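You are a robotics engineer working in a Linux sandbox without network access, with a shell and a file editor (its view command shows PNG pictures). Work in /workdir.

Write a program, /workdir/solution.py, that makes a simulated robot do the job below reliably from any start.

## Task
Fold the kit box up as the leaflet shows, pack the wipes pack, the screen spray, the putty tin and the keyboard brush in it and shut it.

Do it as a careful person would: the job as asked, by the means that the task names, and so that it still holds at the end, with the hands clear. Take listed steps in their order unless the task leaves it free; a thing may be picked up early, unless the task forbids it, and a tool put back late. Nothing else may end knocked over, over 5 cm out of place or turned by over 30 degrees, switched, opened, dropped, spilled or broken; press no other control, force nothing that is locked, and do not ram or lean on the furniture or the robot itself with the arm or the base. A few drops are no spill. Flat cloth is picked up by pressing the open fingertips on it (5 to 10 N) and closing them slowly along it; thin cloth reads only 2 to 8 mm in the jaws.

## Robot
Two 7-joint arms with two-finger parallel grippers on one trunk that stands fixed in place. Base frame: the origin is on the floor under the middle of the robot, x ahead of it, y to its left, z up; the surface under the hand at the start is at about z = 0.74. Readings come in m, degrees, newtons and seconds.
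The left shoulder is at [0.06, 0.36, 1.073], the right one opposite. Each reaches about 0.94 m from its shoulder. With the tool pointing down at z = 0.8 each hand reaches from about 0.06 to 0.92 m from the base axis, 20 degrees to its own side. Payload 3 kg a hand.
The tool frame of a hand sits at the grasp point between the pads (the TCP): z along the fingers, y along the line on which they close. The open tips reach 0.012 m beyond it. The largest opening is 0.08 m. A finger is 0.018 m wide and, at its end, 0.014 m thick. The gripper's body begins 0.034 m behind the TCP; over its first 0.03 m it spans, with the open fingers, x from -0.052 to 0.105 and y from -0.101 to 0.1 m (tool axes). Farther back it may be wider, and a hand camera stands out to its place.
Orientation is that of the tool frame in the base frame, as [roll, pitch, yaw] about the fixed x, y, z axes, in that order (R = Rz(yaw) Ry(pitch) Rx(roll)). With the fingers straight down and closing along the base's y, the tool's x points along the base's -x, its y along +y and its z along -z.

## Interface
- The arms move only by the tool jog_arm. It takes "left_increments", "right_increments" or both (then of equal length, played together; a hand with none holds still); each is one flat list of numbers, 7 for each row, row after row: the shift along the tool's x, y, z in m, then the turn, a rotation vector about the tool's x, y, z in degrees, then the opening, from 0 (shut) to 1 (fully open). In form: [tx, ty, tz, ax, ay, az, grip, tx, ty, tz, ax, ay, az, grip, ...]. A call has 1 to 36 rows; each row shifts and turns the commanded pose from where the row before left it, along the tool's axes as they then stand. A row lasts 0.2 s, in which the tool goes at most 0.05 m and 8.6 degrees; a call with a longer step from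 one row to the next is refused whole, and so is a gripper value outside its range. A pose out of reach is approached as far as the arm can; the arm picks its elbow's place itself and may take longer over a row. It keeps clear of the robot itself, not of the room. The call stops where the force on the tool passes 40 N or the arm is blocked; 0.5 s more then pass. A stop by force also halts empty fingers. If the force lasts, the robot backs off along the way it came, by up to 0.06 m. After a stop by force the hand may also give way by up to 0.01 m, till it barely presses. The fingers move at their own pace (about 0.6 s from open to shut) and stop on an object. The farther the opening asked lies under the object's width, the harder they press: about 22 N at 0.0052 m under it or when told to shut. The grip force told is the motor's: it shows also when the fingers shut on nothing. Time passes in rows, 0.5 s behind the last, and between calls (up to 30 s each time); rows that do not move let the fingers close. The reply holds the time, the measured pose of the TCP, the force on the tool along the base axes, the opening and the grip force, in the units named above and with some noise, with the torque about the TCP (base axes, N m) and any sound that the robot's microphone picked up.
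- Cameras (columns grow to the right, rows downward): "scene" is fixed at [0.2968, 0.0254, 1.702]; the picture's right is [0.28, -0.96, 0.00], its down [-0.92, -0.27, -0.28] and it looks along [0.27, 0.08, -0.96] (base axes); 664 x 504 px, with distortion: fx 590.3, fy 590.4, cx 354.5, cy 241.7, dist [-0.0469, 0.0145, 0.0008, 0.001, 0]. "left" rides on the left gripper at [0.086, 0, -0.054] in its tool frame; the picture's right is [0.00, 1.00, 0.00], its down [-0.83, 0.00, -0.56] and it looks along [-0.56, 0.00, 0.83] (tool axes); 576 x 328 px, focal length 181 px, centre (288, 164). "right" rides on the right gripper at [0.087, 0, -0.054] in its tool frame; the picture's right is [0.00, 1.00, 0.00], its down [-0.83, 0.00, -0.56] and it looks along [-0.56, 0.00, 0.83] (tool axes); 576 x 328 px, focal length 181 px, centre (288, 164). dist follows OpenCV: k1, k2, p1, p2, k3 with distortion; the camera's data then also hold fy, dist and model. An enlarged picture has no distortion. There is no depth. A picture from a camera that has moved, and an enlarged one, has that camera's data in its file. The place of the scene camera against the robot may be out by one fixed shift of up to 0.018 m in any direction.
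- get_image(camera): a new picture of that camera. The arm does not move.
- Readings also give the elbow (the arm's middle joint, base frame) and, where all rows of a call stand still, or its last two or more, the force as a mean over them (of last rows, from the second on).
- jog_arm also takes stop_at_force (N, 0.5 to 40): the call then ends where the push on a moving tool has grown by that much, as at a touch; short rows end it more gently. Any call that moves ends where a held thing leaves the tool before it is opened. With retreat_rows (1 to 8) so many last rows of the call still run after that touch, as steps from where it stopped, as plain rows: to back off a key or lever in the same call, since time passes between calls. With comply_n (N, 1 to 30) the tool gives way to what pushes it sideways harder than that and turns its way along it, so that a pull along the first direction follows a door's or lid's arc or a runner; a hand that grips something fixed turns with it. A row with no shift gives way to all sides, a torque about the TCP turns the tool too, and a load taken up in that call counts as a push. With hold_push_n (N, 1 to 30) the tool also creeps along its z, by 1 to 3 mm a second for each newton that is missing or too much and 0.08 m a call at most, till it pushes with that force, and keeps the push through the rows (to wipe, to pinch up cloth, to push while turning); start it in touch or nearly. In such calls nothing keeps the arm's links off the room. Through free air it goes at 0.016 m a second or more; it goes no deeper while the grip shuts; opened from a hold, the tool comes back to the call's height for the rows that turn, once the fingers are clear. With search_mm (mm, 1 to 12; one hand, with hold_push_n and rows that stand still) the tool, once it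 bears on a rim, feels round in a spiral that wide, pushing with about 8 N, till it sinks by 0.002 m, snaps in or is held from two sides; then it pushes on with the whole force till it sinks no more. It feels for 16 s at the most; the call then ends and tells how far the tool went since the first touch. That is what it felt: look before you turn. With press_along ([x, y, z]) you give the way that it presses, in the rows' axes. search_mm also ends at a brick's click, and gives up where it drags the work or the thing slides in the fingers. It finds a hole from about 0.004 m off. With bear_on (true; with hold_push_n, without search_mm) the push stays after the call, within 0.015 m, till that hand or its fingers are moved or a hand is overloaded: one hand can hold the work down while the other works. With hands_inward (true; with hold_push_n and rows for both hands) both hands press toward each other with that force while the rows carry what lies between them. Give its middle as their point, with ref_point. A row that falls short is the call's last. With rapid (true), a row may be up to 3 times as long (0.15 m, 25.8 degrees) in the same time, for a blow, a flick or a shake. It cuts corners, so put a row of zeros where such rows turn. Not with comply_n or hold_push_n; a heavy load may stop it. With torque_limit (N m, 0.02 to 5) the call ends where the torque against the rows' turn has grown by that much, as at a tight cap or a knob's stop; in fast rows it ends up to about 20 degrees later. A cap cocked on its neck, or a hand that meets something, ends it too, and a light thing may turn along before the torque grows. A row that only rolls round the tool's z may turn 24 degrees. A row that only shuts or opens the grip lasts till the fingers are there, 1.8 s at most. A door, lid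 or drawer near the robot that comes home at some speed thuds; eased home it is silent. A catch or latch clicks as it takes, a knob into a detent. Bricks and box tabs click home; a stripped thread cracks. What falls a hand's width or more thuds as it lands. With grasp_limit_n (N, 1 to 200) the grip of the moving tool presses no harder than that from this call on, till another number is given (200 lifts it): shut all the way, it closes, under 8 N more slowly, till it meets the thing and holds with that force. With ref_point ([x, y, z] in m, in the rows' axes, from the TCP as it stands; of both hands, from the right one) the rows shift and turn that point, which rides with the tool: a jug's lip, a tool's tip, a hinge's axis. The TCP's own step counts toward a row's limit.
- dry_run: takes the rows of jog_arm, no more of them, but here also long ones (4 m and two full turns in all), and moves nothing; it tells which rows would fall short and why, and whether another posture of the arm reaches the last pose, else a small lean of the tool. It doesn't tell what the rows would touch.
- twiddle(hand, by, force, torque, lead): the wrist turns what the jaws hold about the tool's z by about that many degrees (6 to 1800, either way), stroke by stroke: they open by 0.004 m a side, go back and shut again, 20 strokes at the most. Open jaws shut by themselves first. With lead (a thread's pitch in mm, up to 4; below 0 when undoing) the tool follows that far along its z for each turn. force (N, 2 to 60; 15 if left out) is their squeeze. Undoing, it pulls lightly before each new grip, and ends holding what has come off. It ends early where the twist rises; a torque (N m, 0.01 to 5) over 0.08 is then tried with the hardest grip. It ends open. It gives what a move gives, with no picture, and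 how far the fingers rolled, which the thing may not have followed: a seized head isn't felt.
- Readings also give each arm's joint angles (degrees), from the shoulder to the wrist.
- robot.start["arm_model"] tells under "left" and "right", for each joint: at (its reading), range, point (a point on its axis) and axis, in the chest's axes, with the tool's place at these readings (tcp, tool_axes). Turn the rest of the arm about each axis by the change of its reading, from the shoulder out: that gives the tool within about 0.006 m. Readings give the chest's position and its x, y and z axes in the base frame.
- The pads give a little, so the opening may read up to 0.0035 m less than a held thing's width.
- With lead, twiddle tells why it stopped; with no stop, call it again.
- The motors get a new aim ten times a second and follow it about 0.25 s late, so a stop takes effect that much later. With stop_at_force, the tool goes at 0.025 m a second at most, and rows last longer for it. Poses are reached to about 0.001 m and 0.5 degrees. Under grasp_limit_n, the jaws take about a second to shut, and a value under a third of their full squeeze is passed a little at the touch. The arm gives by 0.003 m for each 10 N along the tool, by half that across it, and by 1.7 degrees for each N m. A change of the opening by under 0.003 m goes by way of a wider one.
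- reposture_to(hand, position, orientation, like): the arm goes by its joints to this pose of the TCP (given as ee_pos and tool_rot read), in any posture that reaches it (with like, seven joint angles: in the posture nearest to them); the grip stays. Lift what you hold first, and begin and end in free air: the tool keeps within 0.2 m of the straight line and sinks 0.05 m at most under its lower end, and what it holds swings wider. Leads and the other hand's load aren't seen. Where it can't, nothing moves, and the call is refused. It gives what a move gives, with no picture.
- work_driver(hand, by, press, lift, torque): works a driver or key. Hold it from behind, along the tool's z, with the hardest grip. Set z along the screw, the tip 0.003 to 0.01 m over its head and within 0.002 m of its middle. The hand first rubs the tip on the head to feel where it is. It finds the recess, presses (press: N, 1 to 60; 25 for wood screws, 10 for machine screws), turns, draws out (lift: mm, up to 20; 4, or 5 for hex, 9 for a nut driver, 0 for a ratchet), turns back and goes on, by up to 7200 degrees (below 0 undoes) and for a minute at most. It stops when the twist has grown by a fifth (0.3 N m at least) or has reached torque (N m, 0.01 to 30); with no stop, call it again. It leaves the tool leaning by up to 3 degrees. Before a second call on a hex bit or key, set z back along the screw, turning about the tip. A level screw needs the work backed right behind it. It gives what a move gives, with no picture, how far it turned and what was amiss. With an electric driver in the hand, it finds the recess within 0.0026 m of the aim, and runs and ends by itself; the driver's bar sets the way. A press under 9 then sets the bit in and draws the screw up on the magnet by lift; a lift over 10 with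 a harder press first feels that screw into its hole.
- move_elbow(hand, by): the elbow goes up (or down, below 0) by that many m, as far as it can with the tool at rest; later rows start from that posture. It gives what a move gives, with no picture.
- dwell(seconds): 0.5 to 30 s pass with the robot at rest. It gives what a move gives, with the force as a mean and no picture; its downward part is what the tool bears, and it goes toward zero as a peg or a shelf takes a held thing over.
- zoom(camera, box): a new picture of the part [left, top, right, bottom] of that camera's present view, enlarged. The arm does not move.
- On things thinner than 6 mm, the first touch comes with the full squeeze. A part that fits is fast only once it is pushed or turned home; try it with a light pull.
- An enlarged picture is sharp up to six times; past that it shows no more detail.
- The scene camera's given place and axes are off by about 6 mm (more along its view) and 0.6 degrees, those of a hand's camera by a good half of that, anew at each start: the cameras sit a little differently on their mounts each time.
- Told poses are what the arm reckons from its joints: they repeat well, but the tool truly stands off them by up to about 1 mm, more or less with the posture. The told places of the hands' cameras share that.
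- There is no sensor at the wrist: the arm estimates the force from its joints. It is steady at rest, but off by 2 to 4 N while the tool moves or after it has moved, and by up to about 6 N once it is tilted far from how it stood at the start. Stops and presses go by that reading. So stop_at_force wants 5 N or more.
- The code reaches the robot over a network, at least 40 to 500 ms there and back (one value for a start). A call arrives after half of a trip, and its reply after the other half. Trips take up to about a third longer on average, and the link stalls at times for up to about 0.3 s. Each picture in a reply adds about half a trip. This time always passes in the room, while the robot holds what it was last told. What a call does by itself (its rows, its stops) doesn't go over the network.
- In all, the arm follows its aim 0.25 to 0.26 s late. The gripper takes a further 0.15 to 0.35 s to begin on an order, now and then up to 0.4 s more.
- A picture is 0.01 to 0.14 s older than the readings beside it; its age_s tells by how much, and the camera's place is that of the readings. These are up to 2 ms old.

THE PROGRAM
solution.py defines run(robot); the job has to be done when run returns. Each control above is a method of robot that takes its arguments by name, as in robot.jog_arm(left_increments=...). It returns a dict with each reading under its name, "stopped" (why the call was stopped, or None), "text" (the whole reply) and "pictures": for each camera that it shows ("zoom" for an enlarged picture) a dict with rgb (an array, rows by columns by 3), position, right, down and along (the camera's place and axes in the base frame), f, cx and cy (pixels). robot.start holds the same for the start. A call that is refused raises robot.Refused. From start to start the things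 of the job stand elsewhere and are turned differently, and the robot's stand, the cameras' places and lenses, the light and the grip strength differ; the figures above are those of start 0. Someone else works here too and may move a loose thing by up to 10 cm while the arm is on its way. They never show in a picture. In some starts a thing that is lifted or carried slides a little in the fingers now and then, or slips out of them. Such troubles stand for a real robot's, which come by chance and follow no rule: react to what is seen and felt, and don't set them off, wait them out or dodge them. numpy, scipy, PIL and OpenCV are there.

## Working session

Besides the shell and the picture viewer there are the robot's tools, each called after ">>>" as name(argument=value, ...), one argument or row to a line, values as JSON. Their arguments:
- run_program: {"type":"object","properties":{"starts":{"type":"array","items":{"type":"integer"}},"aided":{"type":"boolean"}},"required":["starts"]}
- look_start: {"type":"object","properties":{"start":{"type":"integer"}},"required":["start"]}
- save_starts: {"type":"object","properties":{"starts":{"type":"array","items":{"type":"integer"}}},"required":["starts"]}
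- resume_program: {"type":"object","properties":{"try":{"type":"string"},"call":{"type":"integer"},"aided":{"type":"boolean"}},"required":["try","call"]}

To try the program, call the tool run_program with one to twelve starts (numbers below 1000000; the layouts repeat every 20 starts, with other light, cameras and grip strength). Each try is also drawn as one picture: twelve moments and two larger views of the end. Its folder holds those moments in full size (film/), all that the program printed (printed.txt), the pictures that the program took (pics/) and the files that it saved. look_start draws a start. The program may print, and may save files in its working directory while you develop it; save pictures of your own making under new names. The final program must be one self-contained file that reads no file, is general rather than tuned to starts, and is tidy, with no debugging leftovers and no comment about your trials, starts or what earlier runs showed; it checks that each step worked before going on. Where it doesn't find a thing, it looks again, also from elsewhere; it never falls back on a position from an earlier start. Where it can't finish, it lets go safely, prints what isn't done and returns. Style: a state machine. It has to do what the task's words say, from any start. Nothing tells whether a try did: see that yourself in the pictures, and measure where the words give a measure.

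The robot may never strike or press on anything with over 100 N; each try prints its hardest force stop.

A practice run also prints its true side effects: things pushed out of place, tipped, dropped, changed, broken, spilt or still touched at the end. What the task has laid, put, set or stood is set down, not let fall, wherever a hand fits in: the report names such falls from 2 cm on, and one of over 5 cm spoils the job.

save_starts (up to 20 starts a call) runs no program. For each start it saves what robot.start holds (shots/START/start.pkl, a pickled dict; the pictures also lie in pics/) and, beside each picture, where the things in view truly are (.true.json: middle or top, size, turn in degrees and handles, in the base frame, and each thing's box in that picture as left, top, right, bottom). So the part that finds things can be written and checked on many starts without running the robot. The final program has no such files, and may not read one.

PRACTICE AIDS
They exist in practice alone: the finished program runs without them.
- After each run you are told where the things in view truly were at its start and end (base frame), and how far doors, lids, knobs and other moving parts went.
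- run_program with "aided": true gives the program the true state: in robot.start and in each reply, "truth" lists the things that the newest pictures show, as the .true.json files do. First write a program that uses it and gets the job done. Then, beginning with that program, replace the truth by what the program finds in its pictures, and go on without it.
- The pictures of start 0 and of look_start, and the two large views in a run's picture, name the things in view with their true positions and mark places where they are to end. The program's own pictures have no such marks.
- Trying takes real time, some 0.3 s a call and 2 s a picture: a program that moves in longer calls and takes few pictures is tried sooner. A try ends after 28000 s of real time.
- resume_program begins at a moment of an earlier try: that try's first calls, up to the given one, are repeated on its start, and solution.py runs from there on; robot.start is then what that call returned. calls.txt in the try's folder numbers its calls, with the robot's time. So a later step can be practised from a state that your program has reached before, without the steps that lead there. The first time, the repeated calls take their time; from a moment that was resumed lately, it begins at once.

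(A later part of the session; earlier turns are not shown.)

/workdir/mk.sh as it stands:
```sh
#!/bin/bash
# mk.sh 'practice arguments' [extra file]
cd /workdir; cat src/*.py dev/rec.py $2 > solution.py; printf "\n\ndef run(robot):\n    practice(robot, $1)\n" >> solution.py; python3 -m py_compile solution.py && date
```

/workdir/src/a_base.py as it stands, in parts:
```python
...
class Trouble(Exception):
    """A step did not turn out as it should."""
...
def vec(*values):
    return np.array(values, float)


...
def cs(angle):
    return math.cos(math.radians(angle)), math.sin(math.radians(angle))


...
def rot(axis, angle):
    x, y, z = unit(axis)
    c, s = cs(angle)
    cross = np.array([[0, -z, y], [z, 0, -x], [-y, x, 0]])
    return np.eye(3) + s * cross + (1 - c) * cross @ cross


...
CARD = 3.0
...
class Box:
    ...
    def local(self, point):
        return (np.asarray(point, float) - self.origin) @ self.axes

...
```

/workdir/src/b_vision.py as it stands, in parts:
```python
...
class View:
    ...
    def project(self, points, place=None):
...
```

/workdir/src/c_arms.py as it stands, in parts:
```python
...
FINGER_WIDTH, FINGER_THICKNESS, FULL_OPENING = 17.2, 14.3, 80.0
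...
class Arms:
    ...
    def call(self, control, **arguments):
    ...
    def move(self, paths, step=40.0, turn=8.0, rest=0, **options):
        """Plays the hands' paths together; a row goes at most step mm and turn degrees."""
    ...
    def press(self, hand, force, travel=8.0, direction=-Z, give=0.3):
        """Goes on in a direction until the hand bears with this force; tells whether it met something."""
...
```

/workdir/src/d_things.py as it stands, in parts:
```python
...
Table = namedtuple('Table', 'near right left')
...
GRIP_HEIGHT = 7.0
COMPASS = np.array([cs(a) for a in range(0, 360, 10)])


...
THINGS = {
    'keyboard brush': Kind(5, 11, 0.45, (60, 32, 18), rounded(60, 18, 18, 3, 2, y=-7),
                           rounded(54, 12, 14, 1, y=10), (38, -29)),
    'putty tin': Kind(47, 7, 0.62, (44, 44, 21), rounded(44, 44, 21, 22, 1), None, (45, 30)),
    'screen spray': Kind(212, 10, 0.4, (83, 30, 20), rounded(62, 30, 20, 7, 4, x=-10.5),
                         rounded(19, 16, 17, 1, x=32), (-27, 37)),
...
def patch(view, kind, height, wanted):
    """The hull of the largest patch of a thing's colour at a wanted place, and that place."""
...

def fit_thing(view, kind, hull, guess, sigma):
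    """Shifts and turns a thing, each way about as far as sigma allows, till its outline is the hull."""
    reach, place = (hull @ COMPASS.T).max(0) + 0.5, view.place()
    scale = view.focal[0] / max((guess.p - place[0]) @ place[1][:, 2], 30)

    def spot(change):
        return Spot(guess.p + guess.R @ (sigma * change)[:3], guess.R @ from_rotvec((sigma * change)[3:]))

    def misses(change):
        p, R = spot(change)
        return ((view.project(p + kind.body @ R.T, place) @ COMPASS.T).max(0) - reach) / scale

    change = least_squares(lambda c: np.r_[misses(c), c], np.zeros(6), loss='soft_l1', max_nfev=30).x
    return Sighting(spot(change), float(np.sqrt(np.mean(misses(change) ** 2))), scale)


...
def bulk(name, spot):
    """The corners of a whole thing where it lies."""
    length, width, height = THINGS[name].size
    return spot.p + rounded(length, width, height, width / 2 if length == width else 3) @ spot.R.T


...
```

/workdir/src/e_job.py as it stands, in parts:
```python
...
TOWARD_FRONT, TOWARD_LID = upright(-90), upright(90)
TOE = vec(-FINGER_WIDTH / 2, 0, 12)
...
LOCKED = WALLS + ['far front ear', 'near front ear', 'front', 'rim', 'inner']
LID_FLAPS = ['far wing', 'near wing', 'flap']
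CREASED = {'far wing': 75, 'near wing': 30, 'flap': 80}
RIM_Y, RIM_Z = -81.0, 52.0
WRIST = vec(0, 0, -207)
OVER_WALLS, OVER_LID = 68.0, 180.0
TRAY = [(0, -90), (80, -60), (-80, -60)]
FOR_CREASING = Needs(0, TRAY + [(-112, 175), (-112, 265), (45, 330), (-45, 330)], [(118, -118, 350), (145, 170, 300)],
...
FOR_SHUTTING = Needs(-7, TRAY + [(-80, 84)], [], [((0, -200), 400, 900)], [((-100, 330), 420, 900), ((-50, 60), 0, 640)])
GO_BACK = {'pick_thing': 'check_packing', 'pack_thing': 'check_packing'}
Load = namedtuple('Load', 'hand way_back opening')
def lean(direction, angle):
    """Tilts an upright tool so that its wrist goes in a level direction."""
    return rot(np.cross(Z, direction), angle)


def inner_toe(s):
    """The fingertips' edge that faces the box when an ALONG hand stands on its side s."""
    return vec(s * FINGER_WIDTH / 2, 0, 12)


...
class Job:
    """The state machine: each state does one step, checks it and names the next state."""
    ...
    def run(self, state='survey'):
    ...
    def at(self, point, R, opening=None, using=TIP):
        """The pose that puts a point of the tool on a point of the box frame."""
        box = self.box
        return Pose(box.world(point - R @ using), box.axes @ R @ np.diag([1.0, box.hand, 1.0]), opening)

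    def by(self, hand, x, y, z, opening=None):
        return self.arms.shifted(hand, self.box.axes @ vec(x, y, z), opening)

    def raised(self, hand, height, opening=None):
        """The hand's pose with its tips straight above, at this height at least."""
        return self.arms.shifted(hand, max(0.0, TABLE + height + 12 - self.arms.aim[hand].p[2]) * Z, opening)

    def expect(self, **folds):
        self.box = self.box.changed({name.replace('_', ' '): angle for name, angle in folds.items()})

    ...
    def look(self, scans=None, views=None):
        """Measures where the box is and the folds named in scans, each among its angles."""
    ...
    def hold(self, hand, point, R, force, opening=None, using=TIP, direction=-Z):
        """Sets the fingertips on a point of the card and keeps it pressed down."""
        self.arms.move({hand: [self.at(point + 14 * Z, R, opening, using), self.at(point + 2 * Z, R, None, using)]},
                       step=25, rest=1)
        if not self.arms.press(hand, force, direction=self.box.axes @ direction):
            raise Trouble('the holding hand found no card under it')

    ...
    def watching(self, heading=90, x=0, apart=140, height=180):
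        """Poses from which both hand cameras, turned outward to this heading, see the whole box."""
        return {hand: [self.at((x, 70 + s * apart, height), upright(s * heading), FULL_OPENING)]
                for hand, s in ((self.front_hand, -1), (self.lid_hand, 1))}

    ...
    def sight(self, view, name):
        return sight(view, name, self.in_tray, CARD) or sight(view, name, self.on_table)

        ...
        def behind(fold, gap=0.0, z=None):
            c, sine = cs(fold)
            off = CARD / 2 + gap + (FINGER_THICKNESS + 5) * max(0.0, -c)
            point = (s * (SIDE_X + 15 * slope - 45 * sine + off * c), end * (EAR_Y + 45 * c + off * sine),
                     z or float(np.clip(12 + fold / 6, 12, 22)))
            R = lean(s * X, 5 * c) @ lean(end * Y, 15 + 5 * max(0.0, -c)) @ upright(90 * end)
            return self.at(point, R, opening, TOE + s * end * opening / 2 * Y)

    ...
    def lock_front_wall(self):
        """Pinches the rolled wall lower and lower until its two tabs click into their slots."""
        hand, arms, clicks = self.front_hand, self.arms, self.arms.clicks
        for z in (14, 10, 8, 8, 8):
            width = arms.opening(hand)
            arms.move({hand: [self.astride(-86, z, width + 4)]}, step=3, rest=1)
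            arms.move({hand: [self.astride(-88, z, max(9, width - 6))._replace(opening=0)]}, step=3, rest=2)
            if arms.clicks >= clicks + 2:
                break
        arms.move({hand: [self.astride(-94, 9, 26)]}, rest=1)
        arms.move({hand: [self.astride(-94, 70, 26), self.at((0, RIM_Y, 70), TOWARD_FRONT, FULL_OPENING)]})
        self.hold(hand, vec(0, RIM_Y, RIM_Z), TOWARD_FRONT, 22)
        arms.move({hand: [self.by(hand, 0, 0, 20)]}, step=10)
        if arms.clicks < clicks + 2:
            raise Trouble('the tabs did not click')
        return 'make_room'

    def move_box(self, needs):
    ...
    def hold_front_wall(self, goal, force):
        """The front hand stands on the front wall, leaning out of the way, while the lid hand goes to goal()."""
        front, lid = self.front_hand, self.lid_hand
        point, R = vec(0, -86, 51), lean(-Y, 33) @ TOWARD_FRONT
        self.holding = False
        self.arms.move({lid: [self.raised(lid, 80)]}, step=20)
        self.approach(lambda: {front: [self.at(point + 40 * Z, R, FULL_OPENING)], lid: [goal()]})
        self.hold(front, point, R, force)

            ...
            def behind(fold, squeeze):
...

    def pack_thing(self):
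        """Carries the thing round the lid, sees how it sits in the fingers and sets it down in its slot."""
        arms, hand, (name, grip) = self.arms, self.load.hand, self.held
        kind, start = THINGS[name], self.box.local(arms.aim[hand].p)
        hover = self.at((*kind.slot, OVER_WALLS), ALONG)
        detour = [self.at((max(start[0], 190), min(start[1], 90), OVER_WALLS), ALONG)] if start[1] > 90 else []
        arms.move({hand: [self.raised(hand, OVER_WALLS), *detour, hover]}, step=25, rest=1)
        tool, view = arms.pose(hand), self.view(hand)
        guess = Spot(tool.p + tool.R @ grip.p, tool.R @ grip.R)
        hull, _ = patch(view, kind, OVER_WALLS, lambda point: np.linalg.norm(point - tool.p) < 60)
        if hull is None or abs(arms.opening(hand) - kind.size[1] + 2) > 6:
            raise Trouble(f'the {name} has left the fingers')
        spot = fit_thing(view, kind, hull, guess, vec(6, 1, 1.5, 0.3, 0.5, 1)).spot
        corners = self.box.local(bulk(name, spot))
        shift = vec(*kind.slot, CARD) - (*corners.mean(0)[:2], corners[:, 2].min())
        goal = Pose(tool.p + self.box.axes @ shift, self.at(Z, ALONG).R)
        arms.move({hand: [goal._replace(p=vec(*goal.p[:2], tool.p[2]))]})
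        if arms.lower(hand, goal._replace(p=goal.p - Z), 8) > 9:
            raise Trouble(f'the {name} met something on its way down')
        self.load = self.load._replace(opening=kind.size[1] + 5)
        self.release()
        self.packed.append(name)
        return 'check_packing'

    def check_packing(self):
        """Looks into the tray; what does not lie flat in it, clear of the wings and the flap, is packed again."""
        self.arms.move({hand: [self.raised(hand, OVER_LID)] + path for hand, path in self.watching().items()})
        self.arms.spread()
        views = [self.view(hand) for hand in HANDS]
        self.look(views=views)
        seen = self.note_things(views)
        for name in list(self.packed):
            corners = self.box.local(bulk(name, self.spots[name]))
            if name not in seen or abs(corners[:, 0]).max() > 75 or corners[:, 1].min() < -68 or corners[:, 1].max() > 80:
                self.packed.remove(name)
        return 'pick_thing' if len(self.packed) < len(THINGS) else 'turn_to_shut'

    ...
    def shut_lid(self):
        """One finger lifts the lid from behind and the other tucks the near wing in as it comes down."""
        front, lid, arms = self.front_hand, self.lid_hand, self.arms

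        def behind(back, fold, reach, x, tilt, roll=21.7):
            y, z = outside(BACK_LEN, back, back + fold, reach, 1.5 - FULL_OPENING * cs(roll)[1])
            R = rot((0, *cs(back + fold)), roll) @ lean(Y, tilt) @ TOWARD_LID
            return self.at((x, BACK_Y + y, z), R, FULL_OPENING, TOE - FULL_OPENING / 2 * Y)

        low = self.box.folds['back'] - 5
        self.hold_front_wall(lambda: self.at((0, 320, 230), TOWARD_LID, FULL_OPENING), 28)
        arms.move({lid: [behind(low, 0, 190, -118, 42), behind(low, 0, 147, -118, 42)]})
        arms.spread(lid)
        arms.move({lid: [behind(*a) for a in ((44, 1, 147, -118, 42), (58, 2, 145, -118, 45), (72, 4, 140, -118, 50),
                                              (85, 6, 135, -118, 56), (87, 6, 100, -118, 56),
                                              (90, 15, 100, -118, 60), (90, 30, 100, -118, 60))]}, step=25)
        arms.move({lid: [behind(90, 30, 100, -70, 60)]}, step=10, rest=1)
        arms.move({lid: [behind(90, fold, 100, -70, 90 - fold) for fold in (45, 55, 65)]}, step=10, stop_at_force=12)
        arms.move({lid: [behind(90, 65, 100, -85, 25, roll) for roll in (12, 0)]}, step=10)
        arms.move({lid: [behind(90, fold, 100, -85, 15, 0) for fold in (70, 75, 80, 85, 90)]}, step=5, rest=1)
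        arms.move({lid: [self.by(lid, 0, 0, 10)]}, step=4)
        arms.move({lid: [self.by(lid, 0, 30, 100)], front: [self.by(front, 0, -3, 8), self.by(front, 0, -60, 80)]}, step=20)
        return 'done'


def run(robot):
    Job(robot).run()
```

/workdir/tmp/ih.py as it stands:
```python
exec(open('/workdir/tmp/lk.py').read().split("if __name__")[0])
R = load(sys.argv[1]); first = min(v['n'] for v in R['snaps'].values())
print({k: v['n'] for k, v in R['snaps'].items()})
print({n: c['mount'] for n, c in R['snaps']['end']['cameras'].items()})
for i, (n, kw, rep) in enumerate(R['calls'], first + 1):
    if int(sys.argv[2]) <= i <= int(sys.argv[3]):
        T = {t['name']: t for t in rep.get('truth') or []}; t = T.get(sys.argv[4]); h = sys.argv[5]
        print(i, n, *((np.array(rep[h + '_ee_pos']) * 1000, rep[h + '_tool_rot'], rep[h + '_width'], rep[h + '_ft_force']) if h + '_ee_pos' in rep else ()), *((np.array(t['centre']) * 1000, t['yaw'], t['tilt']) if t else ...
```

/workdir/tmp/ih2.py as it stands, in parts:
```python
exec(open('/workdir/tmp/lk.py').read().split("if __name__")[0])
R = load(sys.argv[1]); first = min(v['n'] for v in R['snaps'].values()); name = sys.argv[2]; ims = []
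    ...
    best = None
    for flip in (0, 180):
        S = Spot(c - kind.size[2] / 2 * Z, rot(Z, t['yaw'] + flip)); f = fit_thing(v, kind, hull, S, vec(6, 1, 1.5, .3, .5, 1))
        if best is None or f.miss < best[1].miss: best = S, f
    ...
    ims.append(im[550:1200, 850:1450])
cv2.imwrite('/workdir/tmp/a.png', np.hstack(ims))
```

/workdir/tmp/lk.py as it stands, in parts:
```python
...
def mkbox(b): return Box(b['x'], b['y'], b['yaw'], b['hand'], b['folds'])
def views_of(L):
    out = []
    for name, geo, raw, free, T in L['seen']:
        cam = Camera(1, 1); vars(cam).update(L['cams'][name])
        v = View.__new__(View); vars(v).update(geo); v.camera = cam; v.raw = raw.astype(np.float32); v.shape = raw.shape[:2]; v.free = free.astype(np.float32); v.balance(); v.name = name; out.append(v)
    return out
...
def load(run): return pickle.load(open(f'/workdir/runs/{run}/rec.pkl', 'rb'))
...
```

View /workdir/runs/079_start16/film.png

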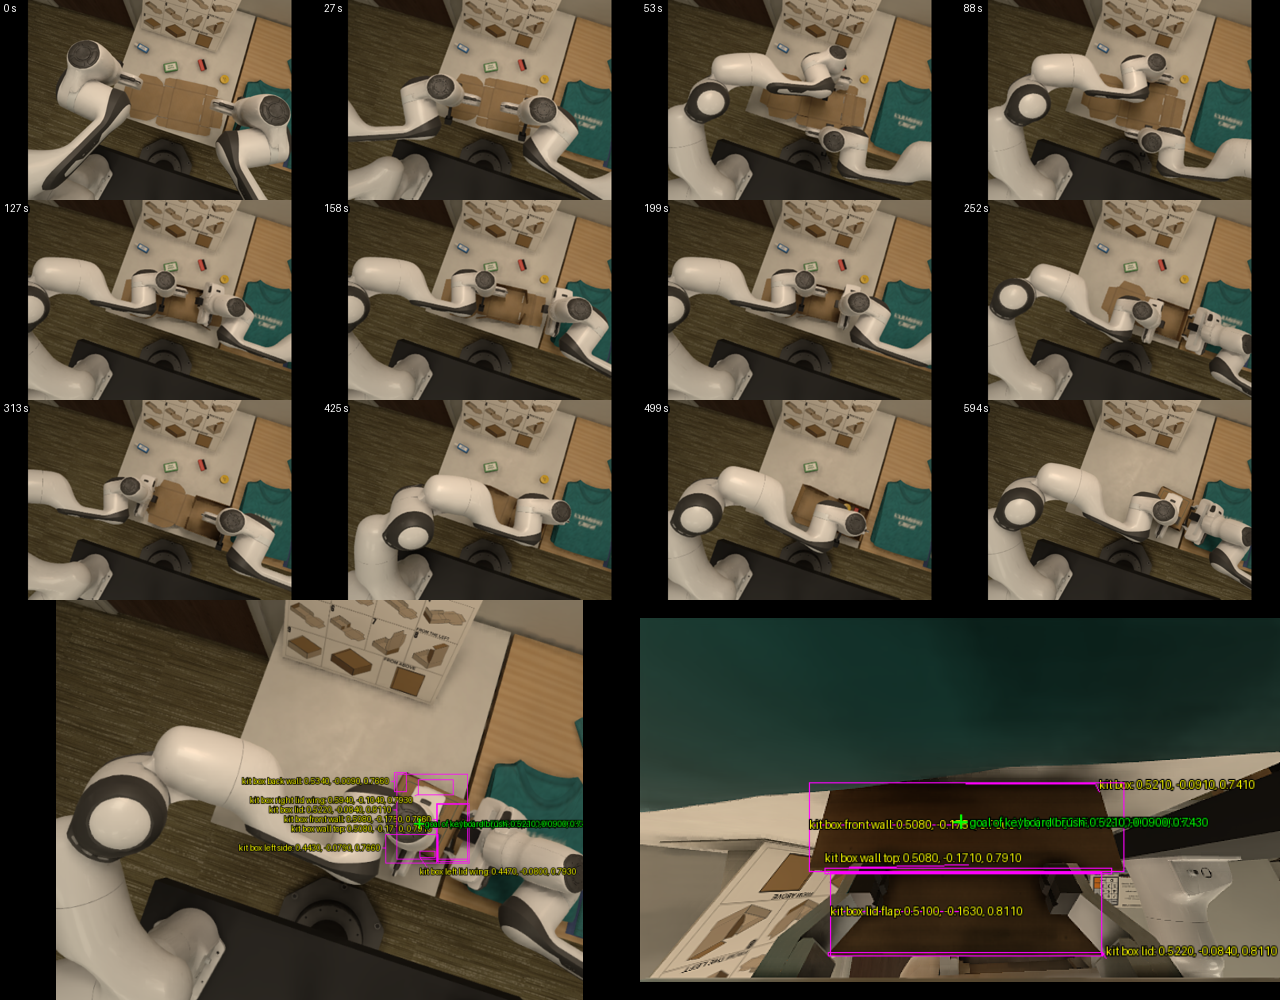

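```bash
cd /workdir && python3 - <<'E'
p='src/e_job.py'; s=open(p).read()
a=s.index("        arms.move({lid: [behind(90, 65, 100, -85, 25, roll) for roll in (12, 0)]}, step=10)"); b=s.index("\n\ndef run(robot):")
s=s[:a]+'''        arms.move({lid: [behind(90, 65, 100, -85, 25, roll) for roll in (12, 0)] + [on_top(70)]}, step=10)
        arms.move({front: [tucking(-80, 64), tucking(-68, 64)]}, step=4, rest=1)
        arms.move({lid: [on_top(75), on_top(80)]}, step=5, stop_at_force=18)
        arms.move({front: [tucking(-95, 70), tucking(-130, 120)]}, step=15)
        arms.move({lid: [on_top(85), on_top(90)]}, step=5, stop_at_force=18)
        arms.press(lid, 12, 5)
        arms.call('dwell', seconds=5)
        arms.move({lid: [self.by(lid, 0, 0, 12)]}, step=4)
        return 'check_lid'

    def check_lid(self):
        """Sees that the lid has stayed down, with both wings inside."""
        self.arms.move({hand: [self.raised(hand, 120)] + path for hand, path in self.watching().items()})
        self.expect(back=90, lid=90, near_wing=90)
        self.look({'lid': range(30, 93, 3), 'back': range(30, 93, 3), **dict.fromkeys(WINGS, range(0, 100, 15))})
        if min(self.box.folds[name] for name in ['back', 'lid'] + WINGS) < 80:
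            raise Trouble('the lid is not shut')
        return 'done'
'''+s[b:]
s=s.replace('''        low = self.box.folds['back'] - 5
        self.hold_front_wall(''','''        def on_top(fold):
            return behind(90, fold, 100, -85, 15, 0)

        def tucking(y, z):
            return self.at((0, y, z), LEANING_OUT, FULL_OPENING, TOE)

        low = self.box.folds['back'] - 5
        self.hold_front_wall(''')
s=s.replace("point, R = vec(0, -86, 51), lean(-Y, 33) @ TOWARD_FRONT","point, R = vec(0, -86, 51), LEANING_OUT")
s=s.replace('''def inner_toe(s):''','''LEANING_OUT = lean(-Y, 33) @ TOWARD_FRONT


def inner_toe(s):''')
s=s.replace("LID_FLAPS = ['far wing', 'near wing', 'flap']","WINGS = ['far wing', 'near wing']\nLID_FLAPS = WINGS + ['flap']")
s=s.replace("'pack_thing': 'check_packing'}","'pack_thing': 'check_packing', 'check_lid': 'shut_lid'}")
open(p,'w').write(s)
E
./mk.sh "resume='079_start16', state='shut_lid', loud=True, verbose=True"; head -5 runs/079_start16/calls.txt; tail -3 runs/079_start16/calls.txt
```

```text
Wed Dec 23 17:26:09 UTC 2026
1 0.2 s get_image
2 5.0 s reposture_to
3 8.0 s reposture_to
4 8.8 s jog_arm
5 9.0 s get_image
335 588.7 s jog_arm
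336 590.9 s jog_arm
337 593.5 s jog_arm
```

>>> resume_program(
  try="079_start16",
  call=323,
  aided=true,
)

```text
start 16: the program ran to its end; ended at 613 s after 26 calls; force stops 0; side effects: none; picture: runs/080_start16/film.png
truly, at the start (base frame, m): kit box middle [0.497, 0.02, 0.741], turned 6.0 degrees; wipes pack middle [0.663, 0.161, 0.75], turned -61.0 degrees; kit box inside top [0.497, 0.021, 0.743], turned 6.0 degrees; screen spray middle [0.718, 0.34, 0.75], turned -12.0 degrees; putty tin middle [0.688, -0.12, 0.75], turned -137.0 degrees; keyboard brush middle [0.727, 0.009, 0.749], turned -146.0 degrees; kit box inner wall middle [0.513, -0.144, 0.741], turned to 0.0 degrees (shut 90.0, open 0.0); kit box wall top middle [0.511, -0.116, 0.741], turned to -0.0 degrees (shut 90.0, open 0.0); kit box front wall middle [0.508, -0.089, 0.741], turned to -0.0 degrees (shut 90.0, open 0.0); kit box left front ear middle [0.405, -0.1, 0.741], turned to -0.0 degrees (shut 90.0, open 0.0); kit box right front ear middle [0.611, -0.08, 0.741], turned to -0.0 degrees (shut 90.0, open 0.0); kit box lid flap middle [0.467, 0.329, 0.741], turned to 0.0 degrees (shut 90.0, open 0.0); kit box lid middle [0.477, 0.231, 0.741], turned to 0.0 degrees (shut 90.0, open 0.0); kit box right lid wing middle [0.569, 0.243, 0.741], turned to 0.0 degrees (shut 90.0, open 0.0); kit box left side middle [0.394, 0.01, 0.741], turned to -0.0 degrees (shut 90.0, open 0.0); kit box left lid wing middle [0.383, 0.225, 0.741], turned to 0.0 degrees (shut 90.0, open 0.0)
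truly, at the end (base frame, m): kit box inside top [0.522, -0.091, 0.743], turned -9.0 degrees; kit box wall top middle [0.509, -0.173, 0.791], turned to 78.6 degrees (shut 90.0, open 0.0); kit box lid middle [0.523, -0.088, 0.787], turned to 92.3 degrees (shut 90.0, open 0.0); kit box inner wall middle [0.509, -0.169, 0.768], turned to 100.4 degrees (shut 90.0, open 0.0); kit box front wall middle [0.508, -0.176, 0.766], turned to 89.5 degrees (shut 90.0, open 0.0); kit box left lid wing middle [0.448, -0.078, 0.768], turned to 87.8 degrees (shut 90.0, open 0.0); kit box right lid wing middle [0.595, -0.103, 0.768], turned to 90.7 degrees (shut 90.0, open 0.0); kit box left side middle [0.444, -0.08, 0.766], turned to 89.5 degrees (shut 90.0, open 0.0); kit box right side middle [0.6, -0.106, 0.766], turned to 89.5 degrees (shut 90.0, open 0.0); kit box back wall middle [0.536, -0.01, 0.766], turned to 90.2 degrees (shut 90.0, open 0.0); folded teal t-shirt middle [0.564, -0.379, 0.769], turned -89.0 degrees; folded teal t-shirt middle [0.569, -0.372, 0.75], turned -91.0 degrees; box leaflet middle [0.913, 0.167, 0.873], turned -91.0 degrees
truly, parts that move: kit box inner wall turns from 90 (shut) to 0 (open) degrees: 0 at the start, 0 to 101.2 on the way, 100.4 at the end; kit box wall top turns from 90 (shut) to 0 (open) degrees: -0 at the start, -0 to 80.1 on the way, 78.6 at the end; kit box front wall turns from 90 (shut) to 0 (open) degrees: -0 at the start, -0 to 90.5 on the way, 89.5 at the end; kit box left front ear turns from 90 (shut) to 0 (open) degrees: -0 at the start, -0 to 89.6 on the way, 89.6 at the end; kit box right front ear turns from 90 (shut) to 0 (open) degrees: -0 at the start, -0 to -0 on the way, -0 at the end; kit box lid flap turns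 from 90 (shut) to 0 (open) degrees: 0 at the start, 0 to 123.4 on the way, 95.1 at the end; kit box lid turns from 90 (shut) to 0 (open) degrees: 0 at the start, -1.1 to 92.3 on the way, 92.3 at the end; kit box right lid wing turns from 90 (shut) to 0 (open) degrees: 0 at the start, 0 to 90.7 on the way, 90.7 at the end
3 -1 28]w80 D[-81 273 99][-0 -1 -0]w80 fbe=88 fw=89 fw=91 fl=95 fr=90 in=100 li=-1 nw=89 nw=49 ri=79 box[-1.2 -2.5  1. ] tilt0
  #333 t=584 F[-0 -92 62][-3 -1 28]w80 D[-85 37 132][-1 1 0]w80 ba=90 fw=89 fl=95 fr=90 in=100 li=28 nbe=90 nw=89 nw=49 ri=79 box[-1.2 -2.5  1. ] tilt0
  #334 t=586 F[-0 -92 62][0 -1 25]w80 D[-39 37 133][-5 1 1]w80 ba=90 fw=91 fl=95 fr=90 in=100 li=28 nbe=90 nw=89 nw=94 ri=79 box[ 0.7 -1.2  1. ] tilt0
  #335 t=589 F[0 -92 62][1 -1 25]w80 D[-39 0 93][-4 -1 1]w80 ba=90 fw=91 fl=95 fr=90 in=100 li=63 nbe=90 nw=89 nw=96 ri=79 box[ 0.7 -1.2  1. ] tilt0
  #336 t=590 F[0 -92 62][1 0 25]w80 D[-44 3 100][-0 2 1]w80 ba=90 fw=91 fl=95 fr=90 in=100 li=68 nbe=90 nw=89 nw=87 ri=79 box[ 0.7 -1.2  1. ] tilt0
  #337 t=593 F[-1 -81 71][2 -0 1]w80 D[-44 3 100][-0 1 2]w80 ba=90 fw=91 fl=104 fr=90 in=100 li=67 nbe=90 nw=89 nw=87 ri=79 box[ 0.8 -2.2  1. ] tilt0
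  #338 t=594 F[-1 -81 70][1 -0 1]w80 D[-44 -2 84][0 1 5]w80 ba=90 fw=91 fl=123 fr=90 in=100 li=77 nbe=90 nw=89 nw=87 ri=79 box[ 1.  -3.2  1. ] tilt0
  #339 t=596 F[-1 -143 126][1 1 1]w80 D[-45 -2 82][-1 1 0]w80 ba=90 fw=91 fl=97 fr=90 in=100 li=78 nbe=90 nw=89 nw=87 ri=79 box[ 1.  -3.2  1. ] tilt0
  #340 t=598 F[-1 -142 127][1 1 2]w80 D[-45 -4 66][-1 1 4]w80 ba=90 fw=91 fl=95 fr=90 in=100 li=90 nbe=90 nw=89 nw=88 ri=79 box[ 1.  -3.2  1. ] tilt0
  #341 t=600 F[-1 -142 127][1 0 2]w80 D[-44 -4 64][-2 1 8]w80 ba=90 fw=91 fl=95 fr=90 in=100 li=92 nbe=90 nw=89 nw=88 ri=79 box[ 1.  -3.2  1. ] tilt0
  #342 t=601 F[-1 -142 127][2 0 2]w80 D[-44 -4 63][-4 2 12]w80 ba=90 fw=91 fl=95 fr=90 in=100 li=92 nbe=90 nw=90 nw=88 ri=79 box[ 1.  -3.2  1. ] tilt0
  #343 t=602 F[-1 -142 127][1 0 2]w80 D[-44 -4 63][-5 3 14]w79 ba=90 fw=91 fl=95 fr=90 in=100 li=92 nbe=90 nw=90 nw=88 ri=79 box[ 1.9 -3.1  1. ] tilt0
  #344 t=603 F[-1 -142 127][2 0 2]w80 D[-44 -4 62][-4 1 15]w80 ba=90 fw=91 fl=95 fr=90 in=100 li=92 nbe=90 nw=90 nw=88 ri=79 box[ 1.9 -3.1  1. ] tilt0
  #346 t=610 F[-1 -142 127][2 -0 2]w80 D[-45 -4 68][-0 0 -1]w80 ba=90 fw=91 fl=95 fr=90 in=100 li=92 nbe=90 nw=90 nw=88 ri=79 box[ 1.9 -3.1  1. ] tilt0
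== shut_lid #323-346 t=610 gap 32('block', 'block') fmax 29 sw[60, 77]
  #347 t=612 F[0 -70 193][1 0 0]w80 D[0 210 197][-0 -1 0]w80 ba=90 fw=90 fw=91 fl=95 fr=90 in=100 li=92 nw=90 nw=88 ri=79 box[ 1.9 -3.1  1. ] tilt0
  look #349 sh0.86/331 at 523,-92,-10 err[0.8 1.4] -1.1 ri=90/79 in=90/100 ba=89/90 li=91/92 fl=96/95 fbe=79 nbe=84
== check_lid #346-349 t=612 gap 166('block', 'block') fmax 1 sw[55, 59]
sl323 cl346
```

View /workdir/runs/080_start16/film.png

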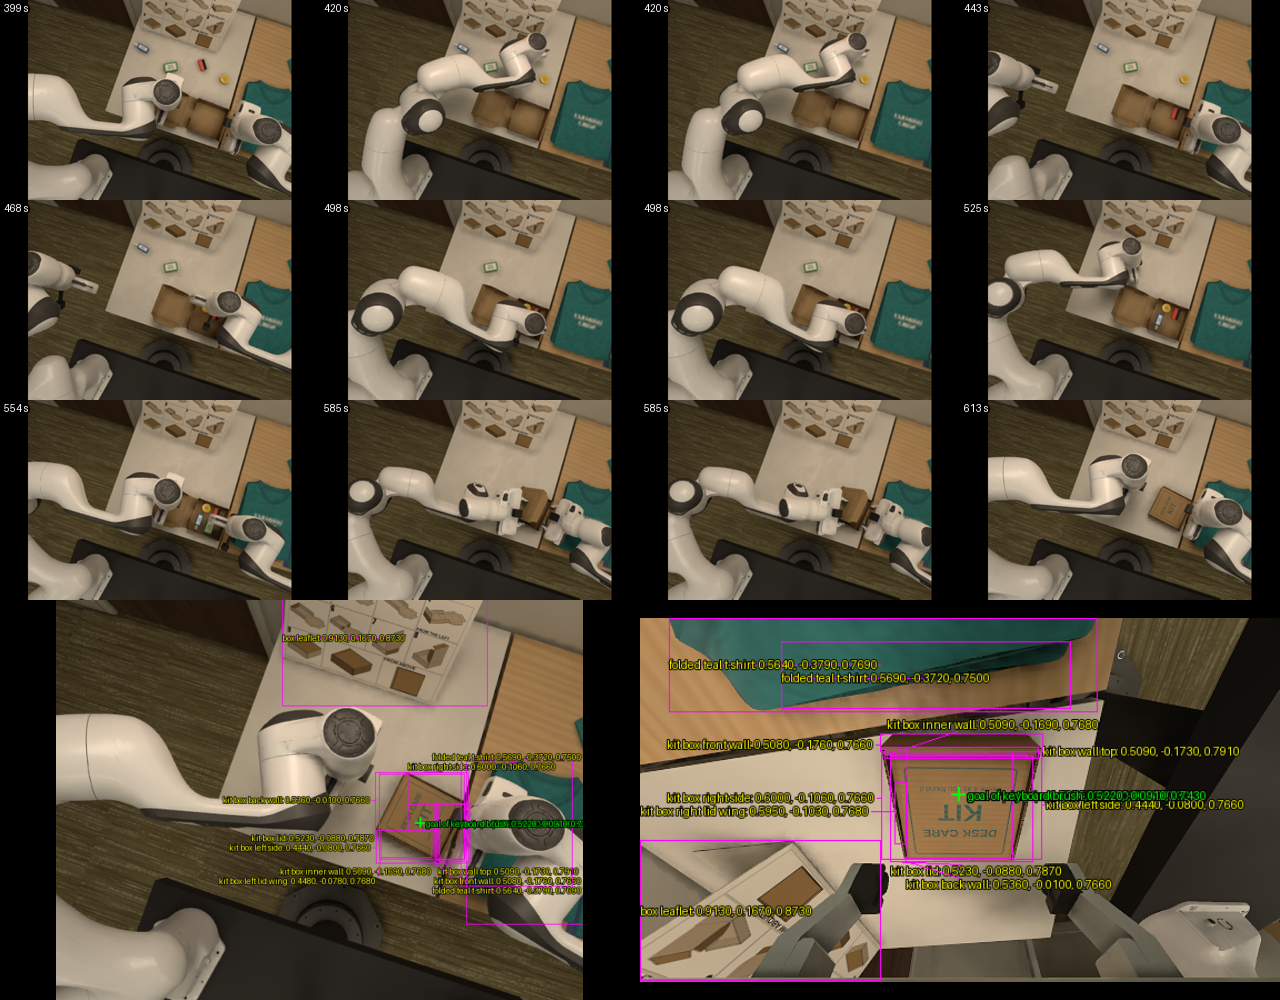

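```bash
cd /workdir && python3 - <<'E'
import pickle,glob,json
for f in sorted(glob.glob('shots/16/pics/*scene.true.json')):
    for t in json.load(open(f)) if isinstance(json.load(open(f)),list) else json.load(open(f)).get('things',[]):
        if 'roll' in t['name'] or 'top' in t['name'] or 'inner' in t['name'] or 'inside' in t['name'] or t['name']=='kit box': print(t)
E
grep -n "in=90/\|ri=" runs/075_start1/log.txt | head
```

```text
{'name': 'kit box', 'centre': [0.497, 0.02, 0.741], 'size': [0.158, 0.168, 0.003], 'yaw': 6.0, 'tilt': 0, 'foot_top_z': [0.74, 0.743], 'box': [351, 221, 449, 317]}
{'name': 'kit box inside', 'top': [0.497, 0.021, 0.743], 'size': [0.131, 0.131], 'yaw': 6.0}
{'name': 'kit box inner wall', 'centre': [0.513, -0.144, 0.741], 'handles': [[0.515, -0.16, 0.741]], 'moves': 'turns', 'axis': [-1.0, -0.1, 0.0], 'pivot': [0.511, -0.119, 0.741], 'now': 0.0, 'shut_open': [90.0, 0.0], 'box': [461, 246, 497, 324]}
{'name': 'kit box wall top', 'centre': [0.511, -0.116, 0.741], 'moves': 'turns', 'axis': [-1.0, -0.1, 0.0], 'pivot': [0.51, -0.113, 0.741], 'now': -0.0, 'shut_open': [90.0, 0.0], 'box': [458, 246, 475, 321]}grep: runs/075_start1/log.txt: No such file or directory
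```

```bash
cd /workdir && python3 tmp/ih2.py 079_start16 'putty tin' 262 && cp tmp/a.png tmp/m0.png && python3 tmp/ih2.py 079_start16 'screen spray' 283 && cp tmp/a.png tmp/m1.png && python3 tmp/ih2.py 079_start16 'wipes pack' 304 && cp tmp/a.png tmp/m2.png; python3 tmp/ih.py 079_start16 255 266 'putty tin' right | tail -12; cat > tmp/it.py <<'E'
"""it.py RUN call : things in a view"""
exec(open('/workdir/tmp/lk.py').read().split("if __name__")[0])
R = load(sys.argv[1]); ims = []
for n in map(int, sys.argv[2:]):
    _, x, truth = [v for v in R['views'] if v[0] == n][0]
    v = views_of(dict(seen=[x], cams=R['snaps']['end']['cameras']))[0]
    j = Job.__new__(Job); j.box = mkbox([s for s in R['snaps'].values() if s['n'] <= n + 1][-1]['box']); j.table = Table(*R['snaps']['end']['extra']['table'][2])
    im = cv2.resize(np.clip(v.rgb[..., ::-1] * 1.4, 0, 255).astype('u1'), None, fx=4, fy=4, interpolation=cv2.INTER_CUBIC); pts = []
    def dr(uv, col): cv2.polylines(im, [cv2.convexHull(np.int32(((uv + .5) * 4 - .5) * 8))], True, col, 1, cv2.LINE_AA, 3); pts.append(uv.mean(0))
    for name, kind in THINGS.items():
        s = j.sight(v, name); t = [t for t in truth if t['name'] == name]
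        if not s: continue
        hull, _ = patch(v, kind, 10, lambda p: np.linalg.norm(p - s.spot.p) < 40)
        if hull is not None: dr(hull, (255, 255, 255))
        dr(v.project(s.spot.p + kind.body @ s.spot.R.T), (255, 255, 0))
        print(n, x[0], name, j.box.local(s.spot.p), round(s.miss, 1), *([s.spot.p[:2] - np.array(t[0]['centre'][:2]) * 1000] if t else []))
    c = np.int32(np.median(pts, 0) * 4) if pts else (1100, 600); x0, y0 = np.clip(c[0] - 300, 0, im.shape[1] - 600), np.clip(c[1] - 325, 0, im.shape[0] - 650)
    ims.append(im[y0:y0 + 650, x0:x0 + 600])
cv2.imwrite('/workdir/tmp/a.png', np.hstack(ims))
E
python3 tmp/it.py 079_start16 310 311; python3 -c "
import cv2,numpy as np
a=[cv2.imread(f'tmp/{n}.png') for n in ('m0','m1','m2','a')]; t=np.hstack(a[:3])
cv2.imwrite('tmp/b.png',cv2.resize(np.vstack([t,np.pad(a[3],((0,0),(0,600),(0,0)))]),None,fx=.8,fy=.8,interpolation=cv2.INTER_AREA))"
```

```text
262 right tcp [515.3 -70.6 820.7] true [514. -71. 811.] fit [510.4 -68.1 815.5] [-0.1 -0.2  0.2] 1.7846122511551954
283 left tcp [443.9 -56.9 822.9] true [443. -57. 810.] fit [468.2 -48.6 797. ] [-0.   0.   0.5] 7.235344204458511
304 left tcp [ 434.8 -115.4  822.6] true [ 433. -115.  809.] fit [ 435.3 -114.8  809.3] [0.  0.3 0. ] 0.7268451325775265
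255 get_image [ 688. -120.  750.] -137.0 0
256 jog_arm [ 689.9 -120.2  780.3] [-179.8, 0.0, -164.9] 0.08 [1.2, 0.9, 1.1] [ 688. -120.  750.] -137.0 0
257 jog_arm [ 689.6 -119.7  759.9] [-179.8, 0.0, -164.9] 0.08 [-1.1, 2.1, 1.5] [ 688. -120.  750.] -137.0 0
258 jog_arm [ 689.7 -119.8  760.1] [-179.8, 0.0, -164.9] 0.051 [-0.8, 2.1, 1.4] [ 688. -120.  750.] -137.0 0
259 jog_arm [ 689.7 -119.8  760.1] [-179.8, 0.0, -164.9] 0.0422 [-0.9, 1.8, 1.3] [ 688. -121.  751.] -137.0 0
260 jog_arm [ 689.4 -120.   777.9] [-179.8, 0.0, -164.9] 0.0422 [0.2, 0.6, -2.0] [ 688. -121.  768.] -137.0 0
261 jog_arm [515.3 -70.6 820.7] [-179.9, 0.1, 177.1] 0.0422 [0.8, 1.8, 0.2] [514. -71. 811.] -155.0 0
262 get_image [514. -71. 811.] -155.0 0
263 jog_arm [520.2 -73.2 821.7] [-179.9, 0.1, 177.1] 0.0422 [-0.9, 2.2, -1.2] [519. -74. 812.] -155.0 0
264 jog_arm [520.4 -73.1 763.1] [-179.9, 0.1, 177.1] 0.0422 [1.6, -0.7, 0.2] [519. -74. 754.] -155.0 0
265 jog_arm [520.4 -73.1 763.1] [-179.9, 0.1, 177.1] 0.0492 [1.6, -0.7, -0.5] [519. -74. 753.] -155.0 0
266 jog_arm [519.9 -72.5 852.4] [-179.9, 0.1, 177.2] 0.0492 [1.4, -0.3, -2.8] [519. -74. 753.] -155.0 0
310 left keyboard brush [ 42.  -38.4   3. ] 1.4 [ 2.6 -6.5]
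310 left putty tin [51.3 19.1  3. ] 2.7 [ 1.9 -5.6]
310 left screen spray [-27.2  31.1   3. ] 1.6 [ 2.2 -7.4]
310 left wipes pack [-32.4 -25.6   3. ] 1.5 [ 1.9 -4.7]
311 right keyboard brush [ 41.2 -28.4   3. ] 1.0 [2.3 3.5]
311 right putty tin [50.5 31.7  3. ] 1.9 [1.8 7. ]
311 right screen spray [-28.6  43.1   3. ] 1.1 [1.4 4.7]
311 right wipes pack [-34.4 -15.    3. ] 1.6 [0.5 6. ]
```

View /workdir/tmp/b.png

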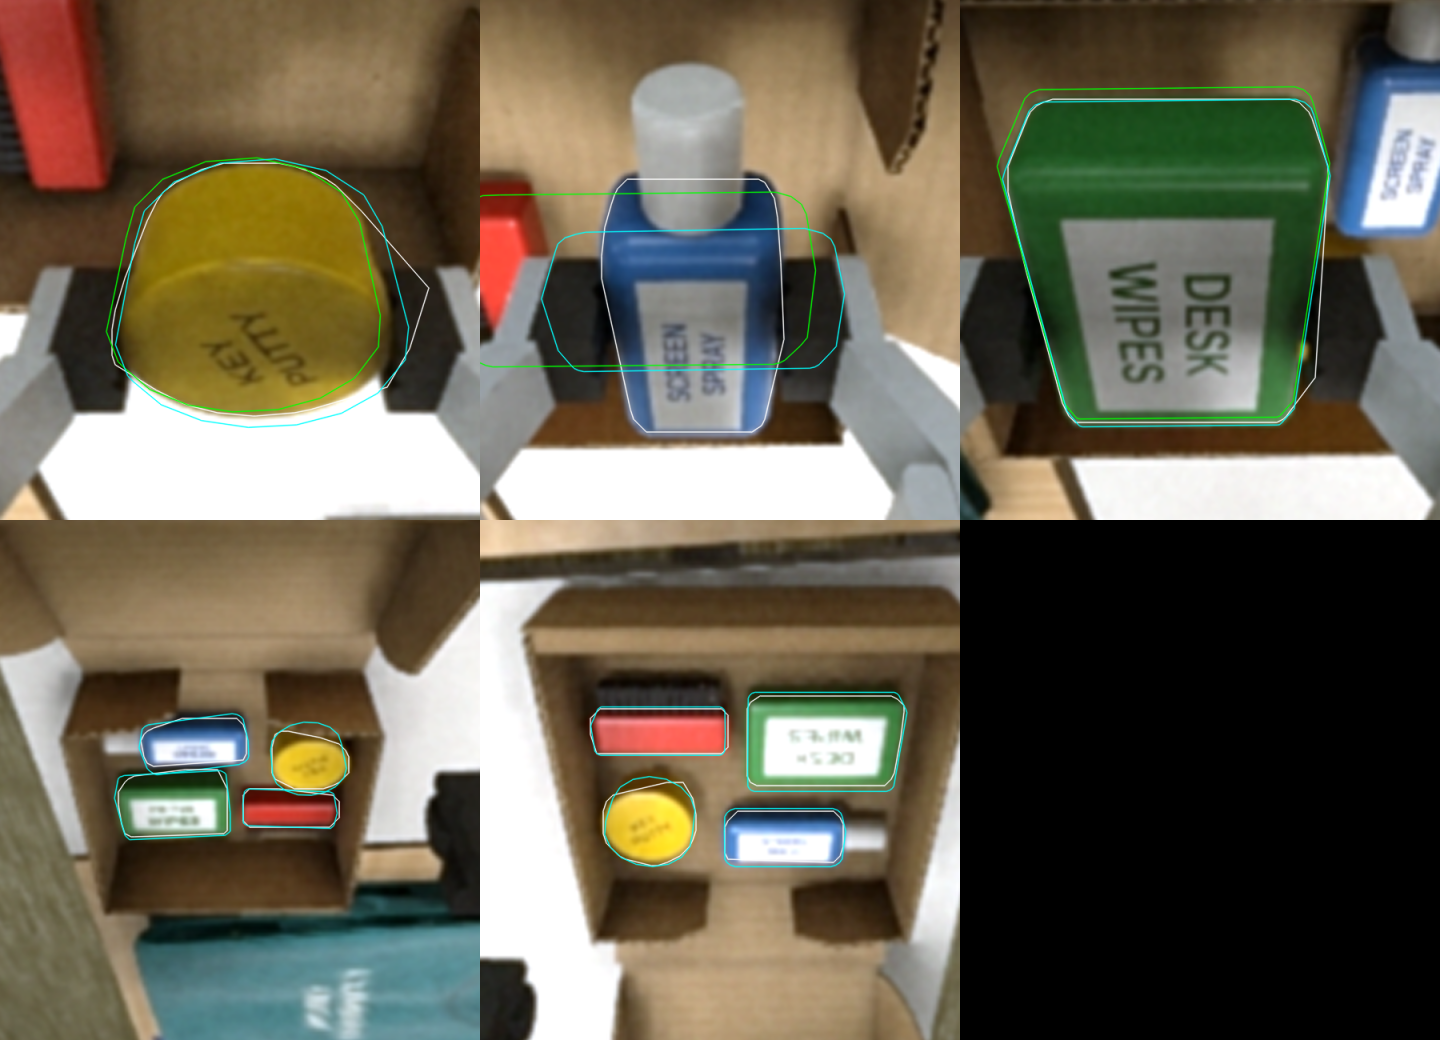

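```bash
cd /workdir && python3 - <<'E'
p='src/d_things.py'; s=open(p).read()
s=s.replace("COMPASS = np.array([cs(a) for a in range(0, 360, 10)])","COMPASS = np.array([cs(a) for a in range(0, 360, 10)])\nUP_AND_DOWN = COMPASS[abs(COMPASS[:, 0]) < 0.2]")
s=s.replace("def fit_thing(view, kind, hull, guess, sigma):","def fit_thing(view, kind, hull, guess, sigma, compass=COMPASS):")
s=s.replace("(hull @ COMPASS.T).max(0) + 0.5","(hull @ compass.T).max(0) + 0.5").replace("place) @ COMPASS.T).max(0) - reach)","place) @ compass.T).max(0) - reach)")
open(p,'w').write(s)
p='src/e_job.py'; s=open(p).read()
s=s.replace("vec(6, 1, 1.5, 0.3, 0.5, 1)).spot","vec(6, 0, 2, 0, 0, 0), UP_AND_DOWN).spot")
s=s.replace("shift = vec(*kind.slot, CARD) - (","shift = vec(*self.slot(name), CARD) - (")
s=s.replace('''    def pack_thing(self):''','''    def slot(self, name):
        """A thing's place in the tray, evened out between a wing and the neighbour in its row."""
        (x, y), low, high = THINGS[name].slot, -WING_ROOM, WING_ROOM
        for other in self.packed:
            if THINGS[other].slot[1] * y > 0:
                xs = self.box.local(bulk(other, self.spots[other]))[:, 0]
                return ((low + xs.min()) / 2 if x < 0 else (xs.max() + high) / 2), y
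        return x, y

    def pack_thing(self):''')
s=s.replace("OVER_WALLS, OVER_LID = 68.0, 180.0","OVER_WALLS, OVER_LID = 68.0, 180.0\nWING_ROOM = 73.0")
s=s.replace('''        for name in list(self.packed):
            corners = self.box.local(bulk(name, self.spots[name]))
            if name not in seen or abs(corners[:, 0]).max() > 75 or corners[:, 1].min() < -68 or corners[:, 1].max() > 80:
                self.packed.remove(name)
''','''        for name in self.packed:
            corners = self.box.local(bulk(name, self.spots[name]))
            off = abs(corners.mean(0)[:2] - THINGS[name].slot)
            if name not in seen or abs(corners[:, 0]).max() > WING_ROOM + 1.5 or (off > (9, 20)).any():
                self.packed.remove(name)
                raise Trouble(f'the {name} does not lie in its place')
''')
s=s.replace('''        self.hold(hand, vec(0, RIM_Y, RIM_Z), TOWARD_FRONT, 22)
        arms.move({hand: [self.by(hand, 0, 0, 20)]}, step=10)
        if arms.clicks < clicks + 2:
            raise Trouble('the tabs did not click')
        return 'make_room'
''','''        self.seat_rim()
        if arms.clicks < clicks + 2:
            raise Trouble('the tabs did not click')
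        return 'make_room'

    def seat_rim(self):
        """Presses the top of the front wall level, which drives its tabs all the way home."""
        self.hold(self.front_hand, vec(0, RIM_Y, RIM_Z), TOWARD_FRONT, 22, FULL_OPENING)
        self.arms.move({self.front_hand: [self.by(self.front_hand, 0, 0, 20)]}, step=10)
''')
s=s.replace('''        arms.press(lid, 12, 5)
        arms.call('dwell', seconds=5)
        arms.move({lid: [self.by(lid, 0, 0, 12)]}, step=4)
''','''        arms.move({lid: [self.by(lid, 0, 0, -2)]}, step=2, rest=20)
        arms.move({lid: [self.by(lid, 0, 0, 12)]}, step=4)
        arms.move({lid: [self.raised(lid, 110), *self.watching()[lid]]})
        self.seat_rim()
''')
open(p,'w').write(s)
s=open('tmp/ih2.py').read().replace("vec(6, 1, 1.5, .3, .5, 1)","vec(6, 0, 2, 0, 0, 0), UP_AND_DOWN").replace("for flip in (0, 180):","for flip in ((90, 270) if 'spray' in name else (0, 180)):").replace("rot(Z, t['yaw'] + flip))","rot(Z, (0 if 'tin' in name else t['yaw']) + flip))")
open('tmp/ih2.py','w').write(s)
E
python3 tmp/ih2.py 079_start16 'putty tin' 262;  python3 tmp/ih2.py 079_start16 'screen spray' 283; python3 tmp/ih2.py 079_start16 'wipes pack' 304;python3 tmp/ih2.py 078_start16 'keyboard brush' 242 264; ./mk.sh "tries=2"
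```

```text
262 right tcp [515.3 -70.6 820.7] true [514. -71. 811.] fit [513.7 -71.  812.1] [0. 0. 0.] 0.2832286416467322
283 left tcp [443.9 -56.9 822.9] true [443. -57. 810.] fit [445.8 -57.1 808.4] [0. 0. 0.] 0.30680550775661786
304 left tcp [ 434.8 -115.4  822.6] true [ 433. -115.  809.] fit [ 434.9 -115.1  809.2] [0. 0. 0.] 0.13126685197590307
242 left tcp [ 506.1 -126.6  824.6] true [ 504. -126.  809.] fit [ 504.8 -126.   809.1] [0. 0. 0.] 0.3545947175836263
264 right tcp [ 507.1 -150.5  821.4] true [ 505. -151.  810.] fit [ 506.4 -151.   810.2] [0. 0. 0.] 0.06391746122544213
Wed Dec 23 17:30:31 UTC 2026
```

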